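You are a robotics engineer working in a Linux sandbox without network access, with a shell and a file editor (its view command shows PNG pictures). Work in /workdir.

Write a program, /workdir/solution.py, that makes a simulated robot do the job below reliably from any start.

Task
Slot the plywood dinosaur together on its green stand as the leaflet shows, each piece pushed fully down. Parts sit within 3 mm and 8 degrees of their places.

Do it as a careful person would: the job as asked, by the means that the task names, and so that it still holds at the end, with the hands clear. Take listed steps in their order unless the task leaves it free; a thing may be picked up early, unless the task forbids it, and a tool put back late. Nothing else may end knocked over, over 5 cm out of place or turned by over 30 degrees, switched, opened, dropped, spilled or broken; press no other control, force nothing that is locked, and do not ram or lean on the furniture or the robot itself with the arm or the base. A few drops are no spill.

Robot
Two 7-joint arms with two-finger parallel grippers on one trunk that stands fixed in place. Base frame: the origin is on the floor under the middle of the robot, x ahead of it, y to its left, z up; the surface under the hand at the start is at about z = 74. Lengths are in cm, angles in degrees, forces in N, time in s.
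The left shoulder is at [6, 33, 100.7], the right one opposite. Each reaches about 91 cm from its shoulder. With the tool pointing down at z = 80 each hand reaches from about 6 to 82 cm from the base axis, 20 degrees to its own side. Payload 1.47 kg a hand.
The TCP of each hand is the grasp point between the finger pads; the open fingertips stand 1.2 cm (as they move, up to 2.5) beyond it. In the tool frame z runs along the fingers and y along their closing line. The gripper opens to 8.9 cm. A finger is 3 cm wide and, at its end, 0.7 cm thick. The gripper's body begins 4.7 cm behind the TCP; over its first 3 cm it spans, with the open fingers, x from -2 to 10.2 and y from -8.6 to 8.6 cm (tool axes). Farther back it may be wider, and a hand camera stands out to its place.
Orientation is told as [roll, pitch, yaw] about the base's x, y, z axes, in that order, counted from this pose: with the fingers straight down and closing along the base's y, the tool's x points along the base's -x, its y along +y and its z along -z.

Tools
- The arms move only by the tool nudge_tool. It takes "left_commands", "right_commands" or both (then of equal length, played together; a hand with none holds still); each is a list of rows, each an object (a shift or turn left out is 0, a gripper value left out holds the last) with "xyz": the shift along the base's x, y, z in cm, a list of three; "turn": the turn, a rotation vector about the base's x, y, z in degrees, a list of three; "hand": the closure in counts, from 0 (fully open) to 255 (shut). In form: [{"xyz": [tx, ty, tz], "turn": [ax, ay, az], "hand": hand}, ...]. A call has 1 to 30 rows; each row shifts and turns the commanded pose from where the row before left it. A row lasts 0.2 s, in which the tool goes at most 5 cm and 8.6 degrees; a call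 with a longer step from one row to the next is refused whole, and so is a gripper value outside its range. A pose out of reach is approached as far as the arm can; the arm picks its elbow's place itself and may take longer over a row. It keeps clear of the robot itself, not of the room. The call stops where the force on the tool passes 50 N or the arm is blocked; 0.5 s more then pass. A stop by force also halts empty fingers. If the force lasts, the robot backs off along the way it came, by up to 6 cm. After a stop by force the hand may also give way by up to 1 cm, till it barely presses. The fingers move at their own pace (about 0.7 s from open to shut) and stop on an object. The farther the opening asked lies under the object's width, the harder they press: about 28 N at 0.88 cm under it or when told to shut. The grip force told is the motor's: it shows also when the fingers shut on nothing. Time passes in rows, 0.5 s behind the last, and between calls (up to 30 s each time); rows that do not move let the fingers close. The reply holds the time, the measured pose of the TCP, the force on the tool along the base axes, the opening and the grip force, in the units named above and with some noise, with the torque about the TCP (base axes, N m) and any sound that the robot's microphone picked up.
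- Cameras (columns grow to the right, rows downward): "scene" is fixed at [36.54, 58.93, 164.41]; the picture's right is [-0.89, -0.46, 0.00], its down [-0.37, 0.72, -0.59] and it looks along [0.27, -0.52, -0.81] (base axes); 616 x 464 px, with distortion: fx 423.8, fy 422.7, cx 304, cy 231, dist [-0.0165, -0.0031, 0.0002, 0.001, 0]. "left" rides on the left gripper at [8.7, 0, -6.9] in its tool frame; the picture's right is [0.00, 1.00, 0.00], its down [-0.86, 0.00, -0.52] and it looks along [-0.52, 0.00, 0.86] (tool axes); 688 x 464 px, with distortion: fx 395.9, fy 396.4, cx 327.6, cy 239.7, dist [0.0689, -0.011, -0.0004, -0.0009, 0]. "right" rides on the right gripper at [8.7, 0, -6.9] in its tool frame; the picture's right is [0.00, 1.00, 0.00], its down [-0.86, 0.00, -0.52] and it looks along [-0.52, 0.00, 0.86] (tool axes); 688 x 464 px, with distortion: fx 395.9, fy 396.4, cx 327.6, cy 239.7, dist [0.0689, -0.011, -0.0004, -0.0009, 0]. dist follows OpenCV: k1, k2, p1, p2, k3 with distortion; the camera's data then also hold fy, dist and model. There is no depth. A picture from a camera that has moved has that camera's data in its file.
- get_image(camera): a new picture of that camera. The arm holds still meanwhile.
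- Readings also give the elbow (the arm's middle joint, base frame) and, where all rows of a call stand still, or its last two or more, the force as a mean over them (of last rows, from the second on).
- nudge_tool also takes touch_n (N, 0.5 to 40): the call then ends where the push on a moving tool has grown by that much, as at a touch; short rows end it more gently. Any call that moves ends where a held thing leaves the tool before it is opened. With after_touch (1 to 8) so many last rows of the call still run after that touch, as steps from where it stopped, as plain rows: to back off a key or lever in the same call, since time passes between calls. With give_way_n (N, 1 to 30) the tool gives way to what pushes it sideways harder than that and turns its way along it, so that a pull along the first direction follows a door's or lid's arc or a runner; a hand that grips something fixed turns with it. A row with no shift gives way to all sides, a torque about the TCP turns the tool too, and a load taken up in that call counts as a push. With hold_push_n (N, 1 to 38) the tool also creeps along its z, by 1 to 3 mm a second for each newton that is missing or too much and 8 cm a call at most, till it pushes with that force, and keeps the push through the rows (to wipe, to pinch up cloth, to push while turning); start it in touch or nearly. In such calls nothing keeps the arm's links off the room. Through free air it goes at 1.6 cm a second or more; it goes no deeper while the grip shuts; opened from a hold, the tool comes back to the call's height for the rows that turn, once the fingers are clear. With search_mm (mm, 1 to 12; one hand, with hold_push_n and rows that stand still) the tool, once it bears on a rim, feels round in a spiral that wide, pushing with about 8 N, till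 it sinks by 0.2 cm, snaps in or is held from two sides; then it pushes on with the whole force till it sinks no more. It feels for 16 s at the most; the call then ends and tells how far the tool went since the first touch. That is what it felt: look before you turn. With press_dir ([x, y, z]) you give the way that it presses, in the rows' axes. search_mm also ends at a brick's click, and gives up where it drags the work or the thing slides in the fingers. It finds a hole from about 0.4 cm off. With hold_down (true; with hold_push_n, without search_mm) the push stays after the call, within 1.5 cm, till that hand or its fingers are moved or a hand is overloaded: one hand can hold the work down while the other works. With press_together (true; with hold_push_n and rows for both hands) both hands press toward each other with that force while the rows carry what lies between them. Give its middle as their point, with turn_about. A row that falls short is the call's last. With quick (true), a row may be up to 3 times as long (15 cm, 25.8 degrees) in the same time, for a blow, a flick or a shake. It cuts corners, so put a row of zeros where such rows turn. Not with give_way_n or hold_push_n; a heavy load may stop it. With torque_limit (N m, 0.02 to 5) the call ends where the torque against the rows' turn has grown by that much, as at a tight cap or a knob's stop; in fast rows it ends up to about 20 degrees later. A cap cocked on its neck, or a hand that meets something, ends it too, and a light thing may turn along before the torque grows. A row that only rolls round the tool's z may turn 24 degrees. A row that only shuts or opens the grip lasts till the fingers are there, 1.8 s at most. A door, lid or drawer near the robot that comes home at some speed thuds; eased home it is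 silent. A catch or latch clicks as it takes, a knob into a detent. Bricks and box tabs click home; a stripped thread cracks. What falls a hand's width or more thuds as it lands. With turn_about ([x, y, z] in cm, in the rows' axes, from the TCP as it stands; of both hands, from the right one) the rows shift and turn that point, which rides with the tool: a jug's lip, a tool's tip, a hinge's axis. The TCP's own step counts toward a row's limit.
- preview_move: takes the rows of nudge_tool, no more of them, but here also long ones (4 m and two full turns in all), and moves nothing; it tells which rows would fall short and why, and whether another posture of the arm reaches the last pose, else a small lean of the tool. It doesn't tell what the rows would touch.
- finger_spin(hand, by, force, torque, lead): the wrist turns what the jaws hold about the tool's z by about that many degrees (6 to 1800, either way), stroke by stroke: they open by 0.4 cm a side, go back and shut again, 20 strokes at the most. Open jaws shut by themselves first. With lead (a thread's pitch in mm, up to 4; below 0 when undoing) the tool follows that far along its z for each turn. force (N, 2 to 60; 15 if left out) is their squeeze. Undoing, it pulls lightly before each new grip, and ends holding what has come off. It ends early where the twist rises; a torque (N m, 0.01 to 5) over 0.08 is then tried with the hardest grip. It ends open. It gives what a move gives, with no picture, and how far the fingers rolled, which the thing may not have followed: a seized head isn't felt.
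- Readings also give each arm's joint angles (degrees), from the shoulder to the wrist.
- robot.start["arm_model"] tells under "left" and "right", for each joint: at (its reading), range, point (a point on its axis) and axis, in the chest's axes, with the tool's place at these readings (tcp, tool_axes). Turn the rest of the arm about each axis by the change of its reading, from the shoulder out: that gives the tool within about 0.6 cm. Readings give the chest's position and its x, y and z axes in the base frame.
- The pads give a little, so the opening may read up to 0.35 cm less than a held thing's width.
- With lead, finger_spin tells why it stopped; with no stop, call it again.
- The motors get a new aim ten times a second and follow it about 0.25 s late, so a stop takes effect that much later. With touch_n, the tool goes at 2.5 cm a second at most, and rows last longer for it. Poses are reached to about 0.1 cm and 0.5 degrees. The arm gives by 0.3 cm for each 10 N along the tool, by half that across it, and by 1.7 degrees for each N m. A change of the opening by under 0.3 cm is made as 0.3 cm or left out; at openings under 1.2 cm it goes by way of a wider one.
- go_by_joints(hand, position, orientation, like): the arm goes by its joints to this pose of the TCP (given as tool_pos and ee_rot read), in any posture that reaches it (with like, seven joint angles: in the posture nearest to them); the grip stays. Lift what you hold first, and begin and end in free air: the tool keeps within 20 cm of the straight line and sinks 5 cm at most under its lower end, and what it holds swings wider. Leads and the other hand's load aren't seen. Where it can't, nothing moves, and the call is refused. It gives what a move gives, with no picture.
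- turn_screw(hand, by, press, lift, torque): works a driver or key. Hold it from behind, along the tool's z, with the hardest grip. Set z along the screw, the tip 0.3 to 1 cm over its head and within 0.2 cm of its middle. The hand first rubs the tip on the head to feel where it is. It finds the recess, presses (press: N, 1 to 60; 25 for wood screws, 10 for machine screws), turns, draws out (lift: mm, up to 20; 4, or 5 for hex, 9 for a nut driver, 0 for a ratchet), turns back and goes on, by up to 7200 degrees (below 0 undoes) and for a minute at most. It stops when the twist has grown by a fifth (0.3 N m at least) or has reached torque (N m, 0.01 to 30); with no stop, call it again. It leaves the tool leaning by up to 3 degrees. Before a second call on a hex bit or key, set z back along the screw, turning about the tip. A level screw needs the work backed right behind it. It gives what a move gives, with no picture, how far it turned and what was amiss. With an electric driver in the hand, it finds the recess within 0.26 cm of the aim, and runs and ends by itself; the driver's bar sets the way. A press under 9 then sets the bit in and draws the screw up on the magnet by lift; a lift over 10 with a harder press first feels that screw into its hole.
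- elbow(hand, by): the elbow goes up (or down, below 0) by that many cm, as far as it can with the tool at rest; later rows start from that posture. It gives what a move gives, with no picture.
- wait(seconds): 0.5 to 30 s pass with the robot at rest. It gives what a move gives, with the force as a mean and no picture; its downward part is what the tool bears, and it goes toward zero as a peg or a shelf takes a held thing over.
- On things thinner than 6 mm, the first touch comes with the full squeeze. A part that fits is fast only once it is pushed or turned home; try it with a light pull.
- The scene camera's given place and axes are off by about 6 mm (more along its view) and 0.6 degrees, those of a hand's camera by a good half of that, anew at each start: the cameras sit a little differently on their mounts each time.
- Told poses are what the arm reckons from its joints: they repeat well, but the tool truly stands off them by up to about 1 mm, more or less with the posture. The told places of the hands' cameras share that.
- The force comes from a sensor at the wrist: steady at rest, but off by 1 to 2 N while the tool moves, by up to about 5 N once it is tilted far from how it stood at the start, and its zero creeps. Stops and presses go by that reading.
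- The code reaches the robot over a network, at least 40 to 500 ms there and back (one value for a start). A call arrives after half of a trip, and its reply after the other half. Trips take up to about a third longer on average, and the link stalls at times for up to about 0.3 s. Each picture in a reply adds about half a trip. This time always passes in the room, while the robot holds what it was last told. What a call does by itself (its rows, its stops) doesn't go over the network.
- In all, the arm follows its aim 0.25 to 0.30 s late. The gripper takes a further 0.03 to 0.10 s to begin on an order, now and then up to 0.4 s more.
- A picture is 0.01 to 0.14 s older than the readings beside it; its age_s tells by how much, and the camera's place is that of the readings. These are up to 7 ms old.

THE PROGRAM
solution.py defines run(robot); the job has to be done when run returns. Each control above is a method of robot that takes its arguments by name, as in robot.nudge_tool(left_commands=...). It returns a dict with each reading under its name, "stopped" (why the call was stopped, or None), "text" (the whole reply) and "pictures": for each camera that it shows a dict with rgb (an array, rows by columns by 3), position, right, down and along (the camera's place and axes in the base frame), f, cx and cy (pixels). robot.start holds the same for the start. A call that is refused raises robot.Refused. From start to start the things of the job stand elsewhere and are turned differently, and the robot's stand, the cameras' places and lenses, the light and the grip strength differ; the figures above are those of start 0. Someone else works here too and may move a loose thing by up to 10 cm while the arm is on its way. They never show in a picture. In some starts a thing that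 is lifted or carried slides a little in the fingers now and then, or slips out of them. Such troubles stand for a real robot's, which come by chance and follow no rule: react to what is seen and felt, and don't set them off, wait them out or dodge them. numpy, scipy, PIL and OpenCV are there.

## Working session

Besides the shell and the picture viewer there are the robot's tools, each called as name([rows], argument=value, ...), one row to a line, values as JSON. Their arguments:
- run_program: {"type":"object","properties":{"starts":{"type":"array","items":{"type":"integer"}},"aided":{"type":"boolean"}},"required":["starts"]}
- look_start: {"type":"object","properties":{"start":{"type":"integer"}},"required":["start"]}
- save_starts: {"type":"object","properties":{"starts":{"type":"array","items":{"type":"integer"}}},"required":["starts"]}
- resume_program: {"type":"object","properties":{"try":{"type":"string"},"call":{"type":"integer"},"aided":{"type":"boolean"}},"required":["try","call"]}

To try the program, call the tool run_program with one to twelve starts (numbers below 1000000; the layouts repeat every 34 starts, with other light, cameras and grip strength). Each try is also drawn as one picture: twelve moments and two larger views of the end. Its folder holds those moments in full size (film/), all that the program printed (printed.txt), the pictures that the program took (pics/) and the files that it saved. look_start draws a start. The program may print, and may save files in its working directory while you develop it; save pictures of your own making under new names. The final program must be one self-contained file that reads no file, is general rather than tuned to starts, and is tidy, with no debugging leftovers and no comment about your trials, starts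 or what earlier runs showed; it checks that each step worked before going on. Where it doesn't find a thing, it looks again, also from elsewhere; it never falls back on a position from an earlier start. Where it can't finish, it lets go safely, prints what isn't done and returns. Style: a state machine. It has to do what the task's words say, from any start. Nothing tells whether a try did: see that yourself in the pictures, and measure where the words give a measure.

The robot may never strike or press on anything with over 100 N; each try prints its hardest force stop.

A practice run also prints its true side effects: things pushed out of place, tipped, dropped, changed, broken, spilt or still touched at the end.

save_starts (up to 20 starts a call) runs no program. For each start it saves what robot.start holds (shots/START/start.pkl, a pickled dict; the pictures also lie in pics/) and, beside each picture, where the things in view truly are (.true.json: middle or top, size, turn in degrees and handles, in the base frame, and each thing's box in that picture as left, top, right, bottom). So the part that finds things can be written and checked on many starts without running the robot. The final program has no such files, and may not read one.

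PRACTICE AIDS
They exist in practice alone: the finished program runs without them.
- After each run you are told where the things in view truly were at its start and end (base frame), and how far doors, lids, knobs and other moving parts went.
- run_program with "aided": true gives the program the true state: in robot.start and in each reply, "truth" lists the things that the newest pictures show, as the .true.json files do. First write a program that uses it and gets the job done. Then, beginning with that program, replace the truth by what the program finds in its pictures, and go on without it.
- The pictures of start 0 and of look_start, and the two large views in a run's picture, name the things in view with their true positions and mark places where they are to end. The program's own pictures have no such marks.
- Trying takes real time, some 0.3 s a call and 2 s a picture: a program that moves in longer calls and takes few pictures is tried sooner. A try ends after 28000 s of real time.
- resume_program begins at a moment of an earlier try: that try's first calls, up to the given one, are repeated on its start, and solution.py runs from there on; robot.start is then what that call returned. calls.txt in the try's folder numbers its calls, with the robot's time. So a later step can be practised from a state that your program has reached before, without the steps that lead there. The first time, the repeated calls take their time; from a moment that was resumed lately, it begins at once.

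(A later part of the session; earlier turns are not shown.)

```bash
cd /workdir && ls && cat build.sh && wc -l src/* && python3 -m pyflakes --version; python3 dev/sum.py 035 | head -120
```

```text
build.sh
data
dev
keep
pics
runs
shots
solution.py
src
src_v1
src_v2
src_v3
src_v4
src_v5
start0
view
#!/bin/bash
cd /workdir; cat src/*.py "$@" > solution.py
mkdir -p /tmp/smoke && cd /tmp/smoke && python3 - <<'P'
import runpy,pickle,ast,builtins,dis,types
g=runpy.run_path('/workdir/solution.py')
def walk(c):
    for i in dis.get_instructions(c):
        if i.opname in('LOAD_GLOBAL',) and i.argval not in g and not hasattr(builtins,i.argval) and i.argval not in('SPY','JOB','SHORT'): print('undefined',i.argval,c.co_name)
    for k in c.co_consts:
        if isinstance(k,types.CodeType): walk(k)
walk(compile(open('/workdir/solution.py').read(),'s','exec'))
class R:
    start=pickle.load(open('/workdir/shots/0/start.pkl','rb'))
    class Refused(Exception): pass
    def nudge_tool(s,**k): raise SystemExit('smoke ok')
g['run'](R())
P
    13 src/00_head.py
   216 src/10_geometry.py
   198 src/20_parts.py
   177 src/30_vision.py
   258 src/40_arm.py
   257 src/50_scene.py
   167 src/55_search.py
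    74 src/58_grips.py
   250 src/60_plan.py
   469 src/70_job.py
  2079 total
== runs/035_start434
  102 search | found front legs table [59. 32. 77.] tilt 90 err 0.0
  111 drag | drag
  168 search | found front legs table [59. 32. 77.] tilt 90 err 0.0
  177 gather | took l w2.8 at [3.3 7.6] dir [0. 0. 1.] lean 0
  336 search | found backbone table [51. 20. 77.] tilt 85 err 0.2
  345 drag | drag
  402 search | found backbone table [52. 25. 77.] tilt 87 err 0.1
  411 gather | took l w4.6 at [-5.4 4.9] dir [ 0. 0. -1.] lean 3
  488 insert | INSERT orange rib left stand [ 1.38 1.36 -0.01]
  610 search | TROUBLE the green rib was not found
  669 search | found green rib table [64. 21. 81.] tilt 136 err 0.1
  678 drag | drag
  678 drag | TROUBLE no hand can get at the green rib
  723 drag | drag
  723 drag | TROUBLE no hand can get at the green rib
  770 set_down | GAVE UP green rib
  823 insert | INSERT yellow rib left stand [0.9 0.89 0.86 0.89 0.58 0.56 0.33 0.31 0.17]
  906 search | found pink rib block [65. -6. 78.] tilt 0 err 0.0
  1034 search | found blue rib table [ 81. -12. 77.] tilt 125 err 0.1
  1048 gather | took r w0.6 at [-2.7 3.5] dir [-0.5 0.9 -0. ] lean 25
  1169 search | found horns table [82. 52. 76.] tilt 87 err 0.0
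  1186 gather | took l w0.6 at [0.1 3.4] dir [-0.9 -0.5 0. ] lean 27
  1260 insert | INSERT horns left stand cost [-0.32]
  1307 report | print All pieces are mounted.
   end 1307 report frill left stand cost
== runs/035_start436
  104 search | found front legs table [54. 58. 82.] tilt 35 err 0.1
  111 gather | took l w0.6 at [ 0.1 12.3] dir [ 0.3 -1. 0. ] lean 37
  204 pick | TROUBLE the left hand met something on its way down
  376 carry | TROUBLE the piece slipped out of the left hand
  424 search | found yellow rib block [ 55. -11. 81.] tilt 0 err 0.1
  476 insert | INSERT pink rib left stand [-0.36]
  544 search | found purple rib table [69. 14. 76.] tilt 108 err 0.1
  560 drag | drag
  618 search | found purple rib table [69. 14. 76.] tilt 107 err 0.1
  636 drag | drag
  856 gather | took l w1.1 at [ 1.9 -0.9] dir [0. 0. 1.] lean 0
  1003 search | found horns table [62. 60. 77.] tilt 88 err 0.1
  1013 gather | took l w0.6 at [-0.2 2.4] dir [ 1. -0. 0.] lean 3
  1137 report | print All pieces are mounted.
   end 1137 report frill left stand cost
== runs/035_start443
  108 search | found front legs table [72. 46. 76.] tilt 89 err 0.1
  122 drag | drag
  182 search | found front legs table [71. 47. 76.] tilt 93 err 0.1
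  196 gather | took l w2.4 at [3.3 4.7] dir [ 0. 0. -1.] lean 24
  234 hand_over | TROUBLE the hands cannot meet
  601 search | found pink rib block [68. 2. 78.] tilt 0 err 0.1
  633 insert | INSERT pink rib left stand [-0.33]
  713 search | found purple rib table [63. 60. 80.] tilt 0 err 0.2
  726 gather | took l w0.6 at [-0.1 6. ] dir [-0.2 -1. -0. ] lean 9
  890 search | found horns table [52. 52. 74.] tilt 90 err 0.1
  907 drag | drag
  978 search | found horns table [56. 52. 74.] tilt 90 err 0.1
  995 gather | took l w4.0 at [0. 3.4] dir [ 0. 0. -1.] lean 0
  1109 report | print All pieces are mounted.
   end 1109 report frill left stand cost
python3.13: No module named pyflakes
```

```bash
cd /workdir && cat src/00_head* src/10_geometry* src/20_parts* src/30_vision*
```

```text
"""Slots the plywood dinosaur together on its green stand."""

import contextlib
import copy
import itertools
import math
from collections import Counter, namedtuple

import cv2
import numpy as np
from scipy.spatial.transform import Rotation, Slerp


# ---------------------------------------------------------------- poses (4 x 4, cm and degrees)

def pose(xyz=(0, 0, 0), rot=None):
    T = np.eye(4)
    T[:3, 3] = xyz
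    if rot is not None:
        T[:3, :3] = rot
    return T


def poses_at(places, attitudes=Rotation.identity()):
    poses = np.tile(np.eye(4), (len(places), 1, 1))
    poses[:, :3, :3], poses[:, :3, 3] = attitudes.as_matrix(), places
    return poses


def shift(x=0.0, y=0.0, z=0.0):
    return pose((x, y, z))


def turn(axis, degrees):
    c, s = math.cos(math.radians(degrees)), math.sin(math.radians(degrees))
    i, j = {"x": (1, 2), "y": (2, 0), "z": (0, 1)}[axis]
    T = np.eye(4)
    T[i, i], T[i, j], T[j, i], T[j, j] = c, -s, s, c
    return T


def inverse(T):
    return pose(-T[:3, :3].T @ T[:3, 3], T[:3, :3].T)


def apply(T, points):
    return np.asarray(points) @ T[:3, :3].T + T[:3, 3]


def rot_matrix(vector):
    return cv2.Rodrigues(np.asarray(vector, float))[0]


def rot_vector(matrix):
    return Rotation.from_matrix(matrix).as_rotvec()


def gap(A, B):
    """Distance and angle between two poses."""
    angle = np.linalg.norm(rot_vector(A[:3, :3].T @ B[:3, :3]))
    return np.linalg.norm(A[:3, 3] - B[:3, 3]), math.degrees(angle)


def grid(xs, ys, z):
    """Points in rows and columns."""
    return np.stack(np.broadcast_arrays(xs[None], ys[:, None], float(z)), -1)


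def bearing(vector):
    return math.degrees(math.atan2(vector[1], vector[0]))


def wrap(degrees):
    return (degrees + 180) % 360 - 180


def by_cost(options):
    return sorted(options, key=lambda option: option[0])


def best_of(options):
    return max(options, key=lambda option: option[0])


# ---------------------------------------------------------------- shapes

class Shape:
    """An outline in x and y (with holes, if more loops follow), drawn out from z0 to z1."""

    CELL = 0.04
    BORDER = 3.0

    def __init__(self, loops, z0, z1, colour, spacing=0.3):
        self.loops = [self._wound(np.array(loop, float), outer=i == 0) for i, loop in enumerate(loops)]
        self.colour = colour
        self.low = np.append(self.loops[0].min(0), z0)
        self.high = np.append(self.loops[0].max(0), z1)
        self.middle = (self.low + self.high) / 2
        self.radius = math.dist(self.low, self.middle)
        self._map_distances()
        self._sample_edges(spacing)

    @staticmethod
    def _wound(loop, outer):
        ahead = np.roll(loop, -1, 0)
        anticlockwise = np.sum(loop[:, 0] * ahead[:, 1] - loop[:, 1] * ahead[:, 0]) > 0
        return loop if anticlockwise == outer else loop[::-1]

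    def _map_distances(self):
        self.corner = self.low[:2] - self.BORDER
        size = np.ceil((self.high[:2] + self.BORDER - self.corner) / self.CELL).astype(int)
        solid = np.zeros(size[::-1], np.uint8)
        cv2.fillPoly(solid, [np.round((loop - self.corner) / self.CELL * 16).astype(np.int32)
                             for loop in self.loops], 1, shift=4)
        outside = cv2.distanceTransform(1 - solid, cv2.DIST_L2, 5)
        inside = cv2.distanceTransform(solid, cv2.DIST_L2, 5)
        self.distances = (outside - inside + solid) * self.CELL
        self.area = solid.sum() * self.CELL ** 2

    def _sample_edges(self, spacing):
        """Points on all edges, with the edge's direction and the normals of its two faces."""
        rows = []
        z0, z1 = self.low[2], self.high[2]
        for loop in self.loops:
            sides = np.roll(loop, -1, 0) - loop
            lengths = np.linalg.norm(sides, axis=1)
            along = sides / lengths[:, None]
            out = along[:, ::-1] * (1, -1)
            for i, corner in enumerate(loop):
                count = int(lengths[i] / spacing + 0.25)
                for k in range(count):
                    point = corner + sides[i] * (k + 0.5) / count
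                    rows += [[*point, z, *along[i], 0, 0, 0, side, *out[i], 0] for z, side in ((z0, -1), (z1, 1))]
                if along[i] @ out[i - 1] < -1e-6:
                    count = max(2, int((z1 - z0) / spacing))
                    rows += [[*corner, z0 + (z1 - z0) * (k + 1) / (count + 1), 0, 0, 1, *out[i - 1], 0, *out[i], 0]
                             for k in range(count)]
        self.points, self.tangents, self.normals_a, self.normals_b = np.split(np.array(rows), 4, axis=1)
        self.sharp = np.sum(self.normals_a * self.normals_b, 1) < 0.6

    def outline_distance(self, points):
        """Distance from the outline in x and y; below zero inside."""
        cell = np.rint((points[..., :2] - self.corner) / self.CELL).astype(int)
        rows, columns = self.distances.shape
        return self.distances[np.clip(cell[..., 1], 0, rows - 1), np.clip(cell[..., 0], 0, columns - 1)]

    def box_distance(self, points):
        return (np.abs(points - self.middle) - (self.high - self.middle)).max(-1)

    def is_near(self, points, margin):
        """Whether any of the points is within the margin (up to BORDER) of the solid."""
        points = points[self.box_distance(points) < margin]
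        return len(points) > 0 and self.outline_distance(points).min() < margin

    def holds(self, points):
        return (self.box_distance(points) < 0) & (self.outline_distance(points) < 0)

    def rim(self):
        """Points on the outline in the middle plane, and the outward normals there."""
        top = self.normals_a[:, 2] > 0
        return self.points[top] - (0, 0, self.high[2] - self.middle[2]), self.normals_b[top]

    def wall_points(self, spacing):
        """The outline at both faces, and in layers between them."""
        half = self.high[2] - self.middle[2]
        return np.vstack([self.rim()[0] + (0, 0, z) for z in np.linspace(-half, half, 2 + int(2 * half / spacing))])

    def inner_points(self, spacing, margin):
        """A grid of points in the middle plane, at least margin inside the outline."""
        half = np.floor((self.high - self.middle)[:2] / spacing)
        points = grid(*(np.arange(-n, n + 1) * spacing for n in half), 0).reshape(-1, 3) + self.middle
        return points[self.outline_distance(points) < -margin]

    def cuts(self, points, eye, margin):
        """How far from the eye (0) to each point (1) the line of sight meets the solid, grown by margin;
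        infinite where it doesn't."""
        ray = points - eye
        ray[np.abs(ray) < 1e-9] = 1e-9
        a, b = (self.low - margin - eye) / ray, (self.high + margin - eye) / ray
        enter = np.maximum(np.minimum(a, b).max(1), 0)
        leave = np.minimum(np.maximum(a, b).min(1), 1)
        near = enter < leave
        steps = enter[near, None] + (leave - enter)[near, None] * np.linspace(0, 1, 20)
        inside = self.outline_distance(eye + steps[..., None] * ray[near, None]) < margin
        shares = np.full(len(points), np.inf)
        shares[near] = np.where(inside, steps, np.inf).min(1)
        return shares

    def hides(self, points, eye, margin):
        return np.isfinite(self.cuts(points, eye, margin))


class Link:
    """One pose in a chain of poses. A fit may change it by about sigma (three cm, three degrees)."""

    def __init__(self, T, sigma=(0,) * 6):
        self.reset(T, sigma)

    def reset(self, T, sigma):
        self.base = self.T = T
        self.sigma = np.array(sigma, float) * ((1,) * 3 + (math.radians(1),) * 3)
        self.change = np.zeros(6)

    def step(self, step):
        self.change = self.change + step
        by = self.change * self.sigma
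        self.T = self.base @ pose(by[:3], rot_matrix(by[3:]))


def chained(chain):
    T = np.eye(4)
    for link in chain:
        T = T @ link.T
    return T


class Body:
    """A shape at the end of a chain of links."""

    def __init__(self, shape, *chain):
        self.shape, self.chain = shape, chain

    @property
    def T(self):
        return chained(self.chain)

    @property
    def middle(self):
        return apply(self.T, self.shape.middle)


def arc(centre, radii, start, end, count):
    angles = np.radians(np.linspace(start, end, count))
    return list(np.stack([np.cos(angles), np.sin(angles)], 1) * radii + centre)


def mirrored(half):
    return [(x, y) for x, y in half] + [(-x, y) for x, y in half[::-1] if x > 1e-6]


# ---------------------------------------------------------------- the kit
# A piece's own frame has x across it, y up from its lowest edge and z through the ply.
# The stand's frame has x toward the tail and z up from the table.

TABLE_Z = 74.0
PLY = 0.6
SLOT = 0.31
CHAMFER = 0.15
UPRIGHT = turn("x", 90)
CROSSWISE = turn("z", 90) @ UPRIGHT
FLIP = turn("y", 180)

# Hue (degrees), its tolerance, and the least and the most saturation.
COLOURS = {
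    "wood": (33, 7, 0.36, 0.68), "stand": (105, 17, 0.42, 0.8),
    "red": (0, 7, 0.6, 1), "orange": (20, 6, 0.75, 1), "yellow": (44, 6, 0.7, 1),
    "green": (120, 16, 0.42, 1), "teal": (172, 18, 0.4, 1), "blue": (220, 14, 0.35, 1),
    "purple": (277, 22, 0.35, 1), "pink": (341, 10, 0.45, 0.85), "brown": (21, 6, 0.45, 0.84),
    "white": (0, 360, -1, 0.38),
}
# A face in the shade gets its light from the wood around it, and looks warmer.
IN_SHADE = {
    **COLOURS, "red": (8, 7, 0.55, 1), "green": (95, 18, 0.42, 1), "teal": (125, 40, 0.22, 1), "blue": (250, 35, 0.15, 1),
    "purple": (315, 22, 0.35, 0.62), "pink": (358, 11, 0.45, 0.8), "white": COLOURS["wood"],
}

# The backbone's twelve slots from the head to the tail, and the height of each one's end.
STATIONS = ["horns", "frill", "red rib", "front legs", "orange rib", "yellow rib", "green rib", "teal rib",
            "hind legs", "blue rib", "purple rib", "pink rib"]
STATION_X = dict(zip(STATIONS, 2.8 * (np.arange(12) - 5.5)))
STATION_SEAT = dict(zip(STATIONS, (2.54, 3.16, 3.94, 4.46, 5.17, 5.69, 5.52, 5.36, 4.56, 3.76, 2.4, 1.3)))
BACKBONE_ON_STAND = shift(0.4, 0, 9.24)
GROOVES = 3.5 * (np.arange(6) - 2.5)
GROOVE_FLOOR = 0.8

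LEAFLET = ["front legs", "hind legs", "backbone", "orange rib", "red rib", "teal rib", "green rib", "yellow rib",
           "pink rib", "purple rib", "blue rib", "horns", "frill"]

# Height, end of the slot, and the outer and inner ellipse (half width, half height, height of the middle).
RIBS = {
    "red": (9.6, 4.98, (4.0, 5.24, 2.75), (2.6, 2.77, 0.73)),
    "orange": (10.96, 6.19, (5.0, 5.95, 3.4), (3.62, 3.79, 0.88)),
    "yellow": (11.81, 6.96, (5.7, 6.35, 3.84), (4.3, 4.44, 1.03)),
    "green": (11.35, 6.58, (5.4, 6.12, 3.63), (4.0, 4.04, 1.02)),
    "teal": (10.42, 5.71, (4.7, 5.68, 3.13), (3.33, 3.39, 0.8)),
    "blue": (8.71, 4.19, (3.5, 4.78, 2.31), (2.15, 2.23, 0.46)),
    "purple": (7.72, 3.4, (2.8, 4.25, 1.87), (1.43, 1.52, 0.39)),
    "pink": (6.64, 2.69, (2.2, 3.55, 1.48), (0.82, 1.08, 0.23)),
}


def upright(T):
    """The pose of a piece at T, without its lean."""
    return shift(*T[:3, 3]) @ turn("z", bearing(T[:, 0])) @ UPRIGHT


def slot_side(seat, mouth):
    """Half of a slot on a piece's middle line, from its end to its mouth."""
    return [(0, seat), (SLOT, seat), (SLOT, mouth + math.copysign(CHAMFER, seat - mouth)), (SLOT + CHAMFER, mouth)]


def rib_outline(height, seat, outer, inner):
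    def flank(ellipse, top_x):
        a, b, middle = ellipse
        return arc((0, middle), (a, b), -math.degrees(math.asin(middle / b)),
                   math.degrees(math.acos(top_x / a)), int(3 + 2.5 * b))
    arch = flank(inner, SLOT + CHAMFER)
    knob = arc((0, height - 0.7), (0.7, 0.7), 17, 90, 4)
    return mirrored(slot_side(seat, arch[-1][1]) + arch[-2::-1] + flank(outer, 1.08) + knob)


def legs_outline(height, foot, shoulder):
    leg = [(-1.9, 9.4), (-1.2, 6.9), (-1, 3.2), (-1, CHAMFER), (CHAMFER - 1, 0), (1 - CHAMFER, 0), (1, CHAMFER),
           (1, 3.2), (1.4, 7.07)]
    belly = [(0, 9.1), (foot / 2 - 0.95, 9.18)]
    return mirrored(belly + [(foot + x, y) for x, y in leg] + shoulder + slot_side(height - 1.8, height)[::-1])


def frill_outline():
    half = slot_side(2.0, 0) + arc((0, 3.43), (4.03, 4.25), -54, -22, 3)
    for angle, lobe in zip((0, 30, 60), arc((0, 3.43), (4.06, 4.25), 0, 60, 3)):
        half += arc(lobe, (0.83, 0.83), angle - 100, angle + 100, 8)
    return mirrored(half + arc((0, 7.68), (0.83, 0.83), -10, 90, 4))


def horns_outline():
    return mirrored(slot_side(1.8, 0) + [(1.7, 0), (2, 0.3), (2, 3.8), (2.3, 6), (1.92, 7.82), (1.7, 8.1), (1.46, 8.1),
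                                         (1.31, 7.82), (1.13, 6.2), (0.55, 4.8), (0, 4.8)])


def backbone_outline():
    back = [(-21.47, 0.6), (-21.27, 1.3), (-20.1, 2.76), (-20.1, 4.57), (-18.74, 3.59), (-16.04, 4.66), (-12.72, 5.21),
            (-9.24, 6.37), (-4.24, 7.55), (-1.63, 8.06), (6.11, 7.53), (9.82, 5.88), (13.26, 3.89), (16.24, 2.43),
            (20.05, 0.56)]
    belly = [(-21.47, 0.4), (-21, 0), (-17.05, 0), (-14.54, 0.49), (-11.74, 1.34), (-7.04, 2.41), (-1.56, 3.26),
             (5.26, 3), (9.54, 1.86), (13.04, 0.5), (15.8, 0), (20.05, 0)]

    def slotted(line, names, inward):
        points = [p for p in line if all(abs(p[0] - STATION_X[name]) > 0.55 for name in names)]
        for name in names:
            x, seat = STATION_X[name], STATION_SEAT[name]
            xs = x + np.array([-SLOT - CHAMFER, -SLOT, SLOT, SLOT + CHAMFER])
            mouth = list(zip(xs, np.interp(xs, *zip(*line)) + inward * CHAMFER * np.array([0, 1, 1, 0])))
            at = sum(p[0] < x for p in points)
            points[at:at] = mouth[:2] + [(x - SLOT, seat), (x + SLOT, seat)] + mouth[2:]
        return points

    legs = [name for name in STATIONS if name.endswith("legs")]
    return slotted(back, [name for name in STATIONS if name not in legs], -1) + slotted(belly, legs, 1)[::-1]


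def stand_shape():
    corners = [(13.8, 5.3), (-13.8, 5.3), (-13.8, -5.3), (13.8, -5.3)]
    outline = [p for i, corner in enumerate(corners) for p in arc(corner, (2.2, 2.2), 90 * i, 90 * i + 90, 7)]
    return Shape([outline], 0, 2.6, "stand")


def grooved_shape(width, length, grooves):
    top = [(x + side * 0.375, z) for x in grooves
           for side, z in ((-1, 2.2), (-1, GROOVE_FLOOR), (1, GROOVE_FLOOR), (1, 2.2))]
    outline = [(-width / 2, 0), (-width / 2, 2.2)] + top + [(width / 2, 2.2), (width / 2, 0)]
    return Shape([outline], -length / 2, length / 2, "wood", 0.5)


class Base(Body):
    """What stands flat on the table: the stand, a slotted block, the grooved batten or the leaflet."""

    def __init__(self, name, shape, attitude, size=None, grooves=()):
        self.name, self.size, self.grooves = name, size, grooves
        self.link = Link(np.eye(4))
        self.found = False
        super().__init__(shape, self.link, Link(attitude))

    def put(self, x, y, yaw, doubt):
        self.link.reset(shift(x, y, TABLE_Z) @ turn("z", yaw), (doubt, doubt, 0.05, 0.05, 0.05, 4 * doubt))

    @property
    def place(self):
        return self.link.T[0, 3], self.link.T[1, 3], bearing(self.link.T[:, 0])


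class Piece(Body):
    """A plywood piece. Goal is its pose on the stand; it meets its slot `stroke` above that."""

    def __init__(self, name, outline, colour, goal, stroke, bite):
        super().__init__(Shape([outline], -PLY / 2, PLY / 2, colour))
        self.name, self.goal, self.stroke, self.bite = name, goal, stroke, bite
        self.turns, self.faces = [np.eye(4)], [np.eye(4)]
        (self.faces if name == "backbone" else self.turns).append(FLIP)
        self.holder = self.link = self.last_seen = None

    def attach(self, holder, T, sigma):
        """From now on the piece goes with the holder, at about the pose T in the holder's frame."""
        self.holder, self.link = holder, Link(T, sigma)
        self.chain = (holder.link, self.link)

    def lose(self):
        self.holder, self.last_seen = None, self.middle


def make_bases():
    block = grooved_shape(21.5, 13, GROOVES)
    grooves = [shift(x, 0, GROOVE_FLOOR) @ CROSSWISE for x in GROOVES]
    return [Base("stand", stand_shape(), np.eye(4), (32, 15, 2.6)),
            Base("batten", grooved_shape(5, 42, [0]), CROSSWISE, (42, 5, 2.2), [shift(z=GROOVE_FLOOR) @ UPRIGHT]),
            Base("block", block, UPRIGHT, (21.5, 13, 2.2), grooves),
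            Base("block", block, UPRIGHT, (21.5, 13, 2.2), grooves)]


def make_leaflet():
    return Base("leaflet", Shape([[(9.65, 0), (-3.9, 26.5), (-9.65, 0)]], -21, 21, "white", 0.6), CROSSWISE)


def make_pieces():
    def crossing(name, outline, colour, seat, stroke, bite):
        goal = BACKBONE_ON_STAND @ shift(STATION_X[name], 0, STATION_SEAT[name] - seat) @ CROSSWISE
        return Piece(name, outline, colour, goal, stroke, bite)

    front = legs_outline(14.7, 3.3, [(3.93, 12.1), (3.48, 13), (3.1, 13.7), (2.56, 14.2), (2.02, 14.55), (1.3, 14.7)])
    hind = legs_outline(14.8, 4.4, [(5.03, 12.3), (4.56, 13.1), (4.08, 13.8), (3.42, 14.3), (2.78, 14.65), (2.2, 14.8)])
    pieces = [crossing("front legs", front, "wood", 12.9, 1.8, 3.5),
              crossing("hind legs", hind, "wood", 13.0, 1.8, 3.5),
              Piece("backbone", backbone_outline(), "wood", BACKBONE_ON_STAND @ UPRIGHT, 4.0, 3.5),
              crossing("horns", horns_outline(), "white", 1.8, 4.2, 3.3),
              crossing("frill", frill_outline(), "brown", 2.0, 4.3, 3.0)]
    pieces += [crossing(f"{colour} rib", rib_outline(*rib), colour, rib[1], 4.2, 2.2) for colour, rib in RIBS.items()]
    return sorted(pieces, key=lambda piece: LEAFLET.index(piece.name))


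# ---------------------------------------------------------------- fitting shapes to pictures

class View:
    """A picture, its camera's place, and the bodies that may stand in front of the lens."""

    def __init__(self, picture, chain, white, blinds=()):
        self.chain, self.blinds = chain, list(blinds)
        self.focal = np.array([picture["f"], picture.get("fy", picture["f"])])
        self.centre = np.array([picture["cx"], picture["cy"]])
        self.lens = np.array(picture.get("dist", np.zeros(5)), float)
        self.rgb = cv2.GaussianBlur(np.asarray(picture["rgb"], np.float32) / np.float32(white), (0, 0), 0.7)
        self.size = np.array(self.rgb.shape[1::-1])
        self.masks = {}

    @property
    def T(self):
        return chained(self.chain)

    def match(self, colour, pixels, palette=COLOURS):
        """How well the pixels have that colour, from 0 to 1."""
        bounds = hue, tolerance, least, most = palette[colour]
        if bounds not in self.masks:
            h, s, v = cv2.split(cv2.cvtColor(self.rgb, cv2.COLOR_RGB2HSV))
            fits = np.clip(2 - np.abs(wrap(h - hue)) / tolerance, 0, 1)
            fits *= np.clip(1 + np.minimum(s - least, most - s) / 0.12, 0, 1)
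            self.masks[bounds] = np.uint8(255 * fits * np.clip(v / 10 - 1, 0, 1))
        return self.sample(self.masks[bounds], pixels) / np.float32(255)

    def project(self, points):
        """Pixels of points of the base frame; far outside the picture for those not in view."""
        local = apply(inverse(self.T), points)
        depth = np.maximum(local[..., 2], 0.5)
        x, y = local[..., 0] / depth, local[..., 1] / depth
        k1, k2, p1, p2, k3 = self.lens
        r2 = np.minimum(x * x + y * y, 2)
        gain = 1 + r2 * (k1 + r2 * (k2 + r2 * k3))
        bent = np.stack([x * gain + 2 * p1 * x * y + p2 * (r2 + 2 * x * x),
                         y * gain + 2 * p2 * x * y + p1 * (r2 + 2 * y * y)], -1)
        return np.where(((r2 < 2) & (depth > 0.5))[..., None], bent * self.focal + self.centre, -1000)

    def shows(self, pixels, border=0):
        return ((pixels >= border) & (pixels <= self.size - 1 - border)).all(-1)

    def distance(self, point):
        """From the camera to the point; infinite if that is outside the picture."""
        return math.dist(self.T[:3, 3], point) if self.shows(self.project(point)) else math.inf

    @staticmethod
    def sample(image, pixels):
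        return cv2.remap(image, pixels.astype(np.float32), None, cv2.INTER_LINEAR, borderMode=cv2.BORDER_REPLICATE)

    def unhidden(self, points, bodies, margin=0.1):
        seen = np.ones(len(points), bool)
        eye = self.T[:3, 3]
        for body in [*bodies, *self.blinds]:
            back = inverse(body.T)
            seen[seen] = ~body.shape.hides(apply(back, points[seen]), apply(back, eye), margin)
        return seen


class Edges:
    """The edges of one body that one view should show, and the picture's edges near them."""

    def __init__(self, view, body, others, reach):
        self.view, self.body = view, body
        shape, T = body.shape, body.T
        eye = apply(inverse(T), view.T[:3, 3])
        sight = eye - shape.points
        far = np.linalg.norm(sight, axis=1)
        sight /= far[:, None]
        facing_a, facing_b = np.sum(sight * shape.normals_a, 1), np.sum(sight * shape.normals_b, 1)
        outline = (facing_a > 0) != (facing_b > 0)
        rim_pixels = facing_b * (shape.high[2] - shape.low[2]) * view.focal[0] / far
        blurred = (shape.tangents[:, 2] == 0) & (rim_pixels > 0.7) & (rim_pixels < 2.5)
        crease = (facing_a > 0) & (rim_pixels > 2.5) & shape.sharp
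        end_on = np.abs(np.sum(sight * shape.tangents, 1))
        keep = np.flatnonzero((outline | crease) & ~blurred & (end_on < 0.97))
        keep = keep[view.shows(view.project(apply(T, shape.points[keep])), 4)]
        lifted = shape.points[keep] + 0.03 * (shape.normals_a[keep] + shape.normals_b[keep])
        keep = keep[~shape.hides(lifted, eye, -0.025)]
        keep = keep[view.unhidden(apply(T, shape.points[keep]), [b for b in others if b is not body])]
        self.points, self.outline, self.end_on = shape.points[keep], outline[keep], end_on[keep]
        self.count = len(keep)
        if self.count:
            self.pixels = view.project(apply(T, self.points))
            along = view.project(apply(T, self.points + 0.01 * shape.tangents[keep])) - self.pixels
            along /= np.linalg.norm(along, axis=1, keepdims=True)
            self.across = along[:, ::-1] * (1, -1)
            inward = -0.01 * (shape.normals_a[keep] + shape.normals_b[keep])
            inward = view.project(apply(T, self.points + inward)) - self.pixels
            self.across[np.sum(inward * self.across, 1) > 0] *= -1
            self._find_steps(along, int(reach) + 4)

    def _find_steps(self, along, reach):
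        """Steps of colour on a line across each edge point: where they lie and how likely they are."""
        offsets = np.arange(-reach, reach + 1)
        lines = self.pixels[:, None] + offsets[:, None] * self.across[:, None]
        rgb = sum(self.view.sample(self.view.rgb, lines + k * along[:, None]) for k in (-1.5, 0, 1.5)) / 3
        slope = np.linalg.norm(rgb[:, 2:] - rgb[:, :-2], axis=2)
        before, here, after = slope[:, :-2], slope[:, 1:-1], slope[:, 2:]
        peak = (here >= before) & (here > after)
        self.steps = offsets[2:-2] + peak * 0.5 * (after - before) / np.maximum(2 * here - before - after, 1e-6)
        contrast = here / (rgb[:, 2:-2].mean(2) + 30)
        match = self.view.match(self.body.shape.colour, lines)
        shaded = self.view.match(self.body.shape.colour, lines, IN_SHADE)
        inside, outside = np.maximum(match, 0.3 * shaded)[:, :-4], match[:, 4:]
        suits = np.where(self.outline[:, None], (0.05 + 0.95 * inside) * (1 - 0.6 * outside),
                         0.05 + 0.6 * np.minimum(inside, outside))
        self.likely = peak * np.clip((contrast - 0.04) / 0.16, 0, 1) * suits

    def moved(self, points):
        return np.sum((self.view.project(points) - self.pixels) * self.across, 1)

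    def sensitive_to(self, direction):
        return (np.abs(self.moved(apply(self.body.T, self.points) + 0.1 * direction)) > 0.6) & (self.end_on < 0.8)

    def errors(self, spread):
        """For each point, the pixels to the edge that it most likely belongs to, and a weight."""
        to_steps = self.steps - self.moved(apply(self.body.T, self.points))[:, None]
        votes = self.likely * np.exp(-0.5 * (to_steps / spread) ** 2)
        total = votes.sum(1)
        return np.sum(votes * to_steps, 1) / (total + 1e-9), total / (total + 0.15)

    def jacobian(self, free):
        points = apply(self.body.T, self.points)
        moved = self.moved(points)
        slope = np.stack([(self.moved(points + 1e-3 * axis) - moved) * 1e3 for axis in np.eye(3)], 1)
        columns = np.zeros((self.count, len(free), 6))
        for chain, sign in ((self.body.chain, 1), (self.view.chain, -1)):
            T = np.eye(4)
            for link in chain:
                axes = (T @ link.base)[:3, :3]
                T = T @ link.T
                if link in free:
                    twist = np.hstack([slope @ axes, np.cross(points - T[:3, 3], slope) @ axes])
                    columns[:, free.index(link)] += sign * twist * link.sigma
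        return columns.reshape(self.count, -1)


def edges_in(shots, reach):
    found = [Edges(view, body, [*bodies, *others], reach) for view, bodies, others in shots for body in bodies]
    return [edges for edges in found if edges.count]


def fit(shots, free, reaches=(8, 4, 2)):
    """Moves the free links till the bodies' edges lie on those in the pictures.

    Each shot is (view, bodies to fit, other bodies that may hide them).
    """
    for reach in reaches:
        found = edges_in(shots, reach)
        for spread in np.array([0.6, 0.5, 0.4, 0.35]) * reach:
            spread = max(spread, 0.8)
            normal = np.eye(6 * len(free))
            pull = -np.concatenate([link.change for link in free])
            for edges in found:
                errors, weights = edges.errors(spread)
                jacobian = edges.jacobian(free)
                weighted = jacobian.T * (weights / (1 + spread ** 2))
                normal += weighted @ jacobian
                pull += weighted @ errors
            for link, step in zip(free, np.linalg.solve(normal, pull).reshape(-1, 6)):
                link.step(step)


def agreement(shots):
    """The share of the bodies' outlines that the pictures show where they should be."""
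    weights = [edges.errors(1.0)[1][edges.outline] for edges in edges_in(shots, 2)]
    return sum(np.sum(w > 0.4) for w in weights) / (sum(len(w) for w in weights) + 5)


def agreement_along(shots, direction):
    """The same share among those parts of the outlines that a shift in this direction would move."""
    weights = [edges.errors(1.0)[1][edges.outline & edges.sensitive_to(direction)] for edges in edges_in(shots, 2)]
    return (sum(np.sum(w > 0.4) for w in weights) + 8) / (sum(len(w) for w in weights) + 8)
```

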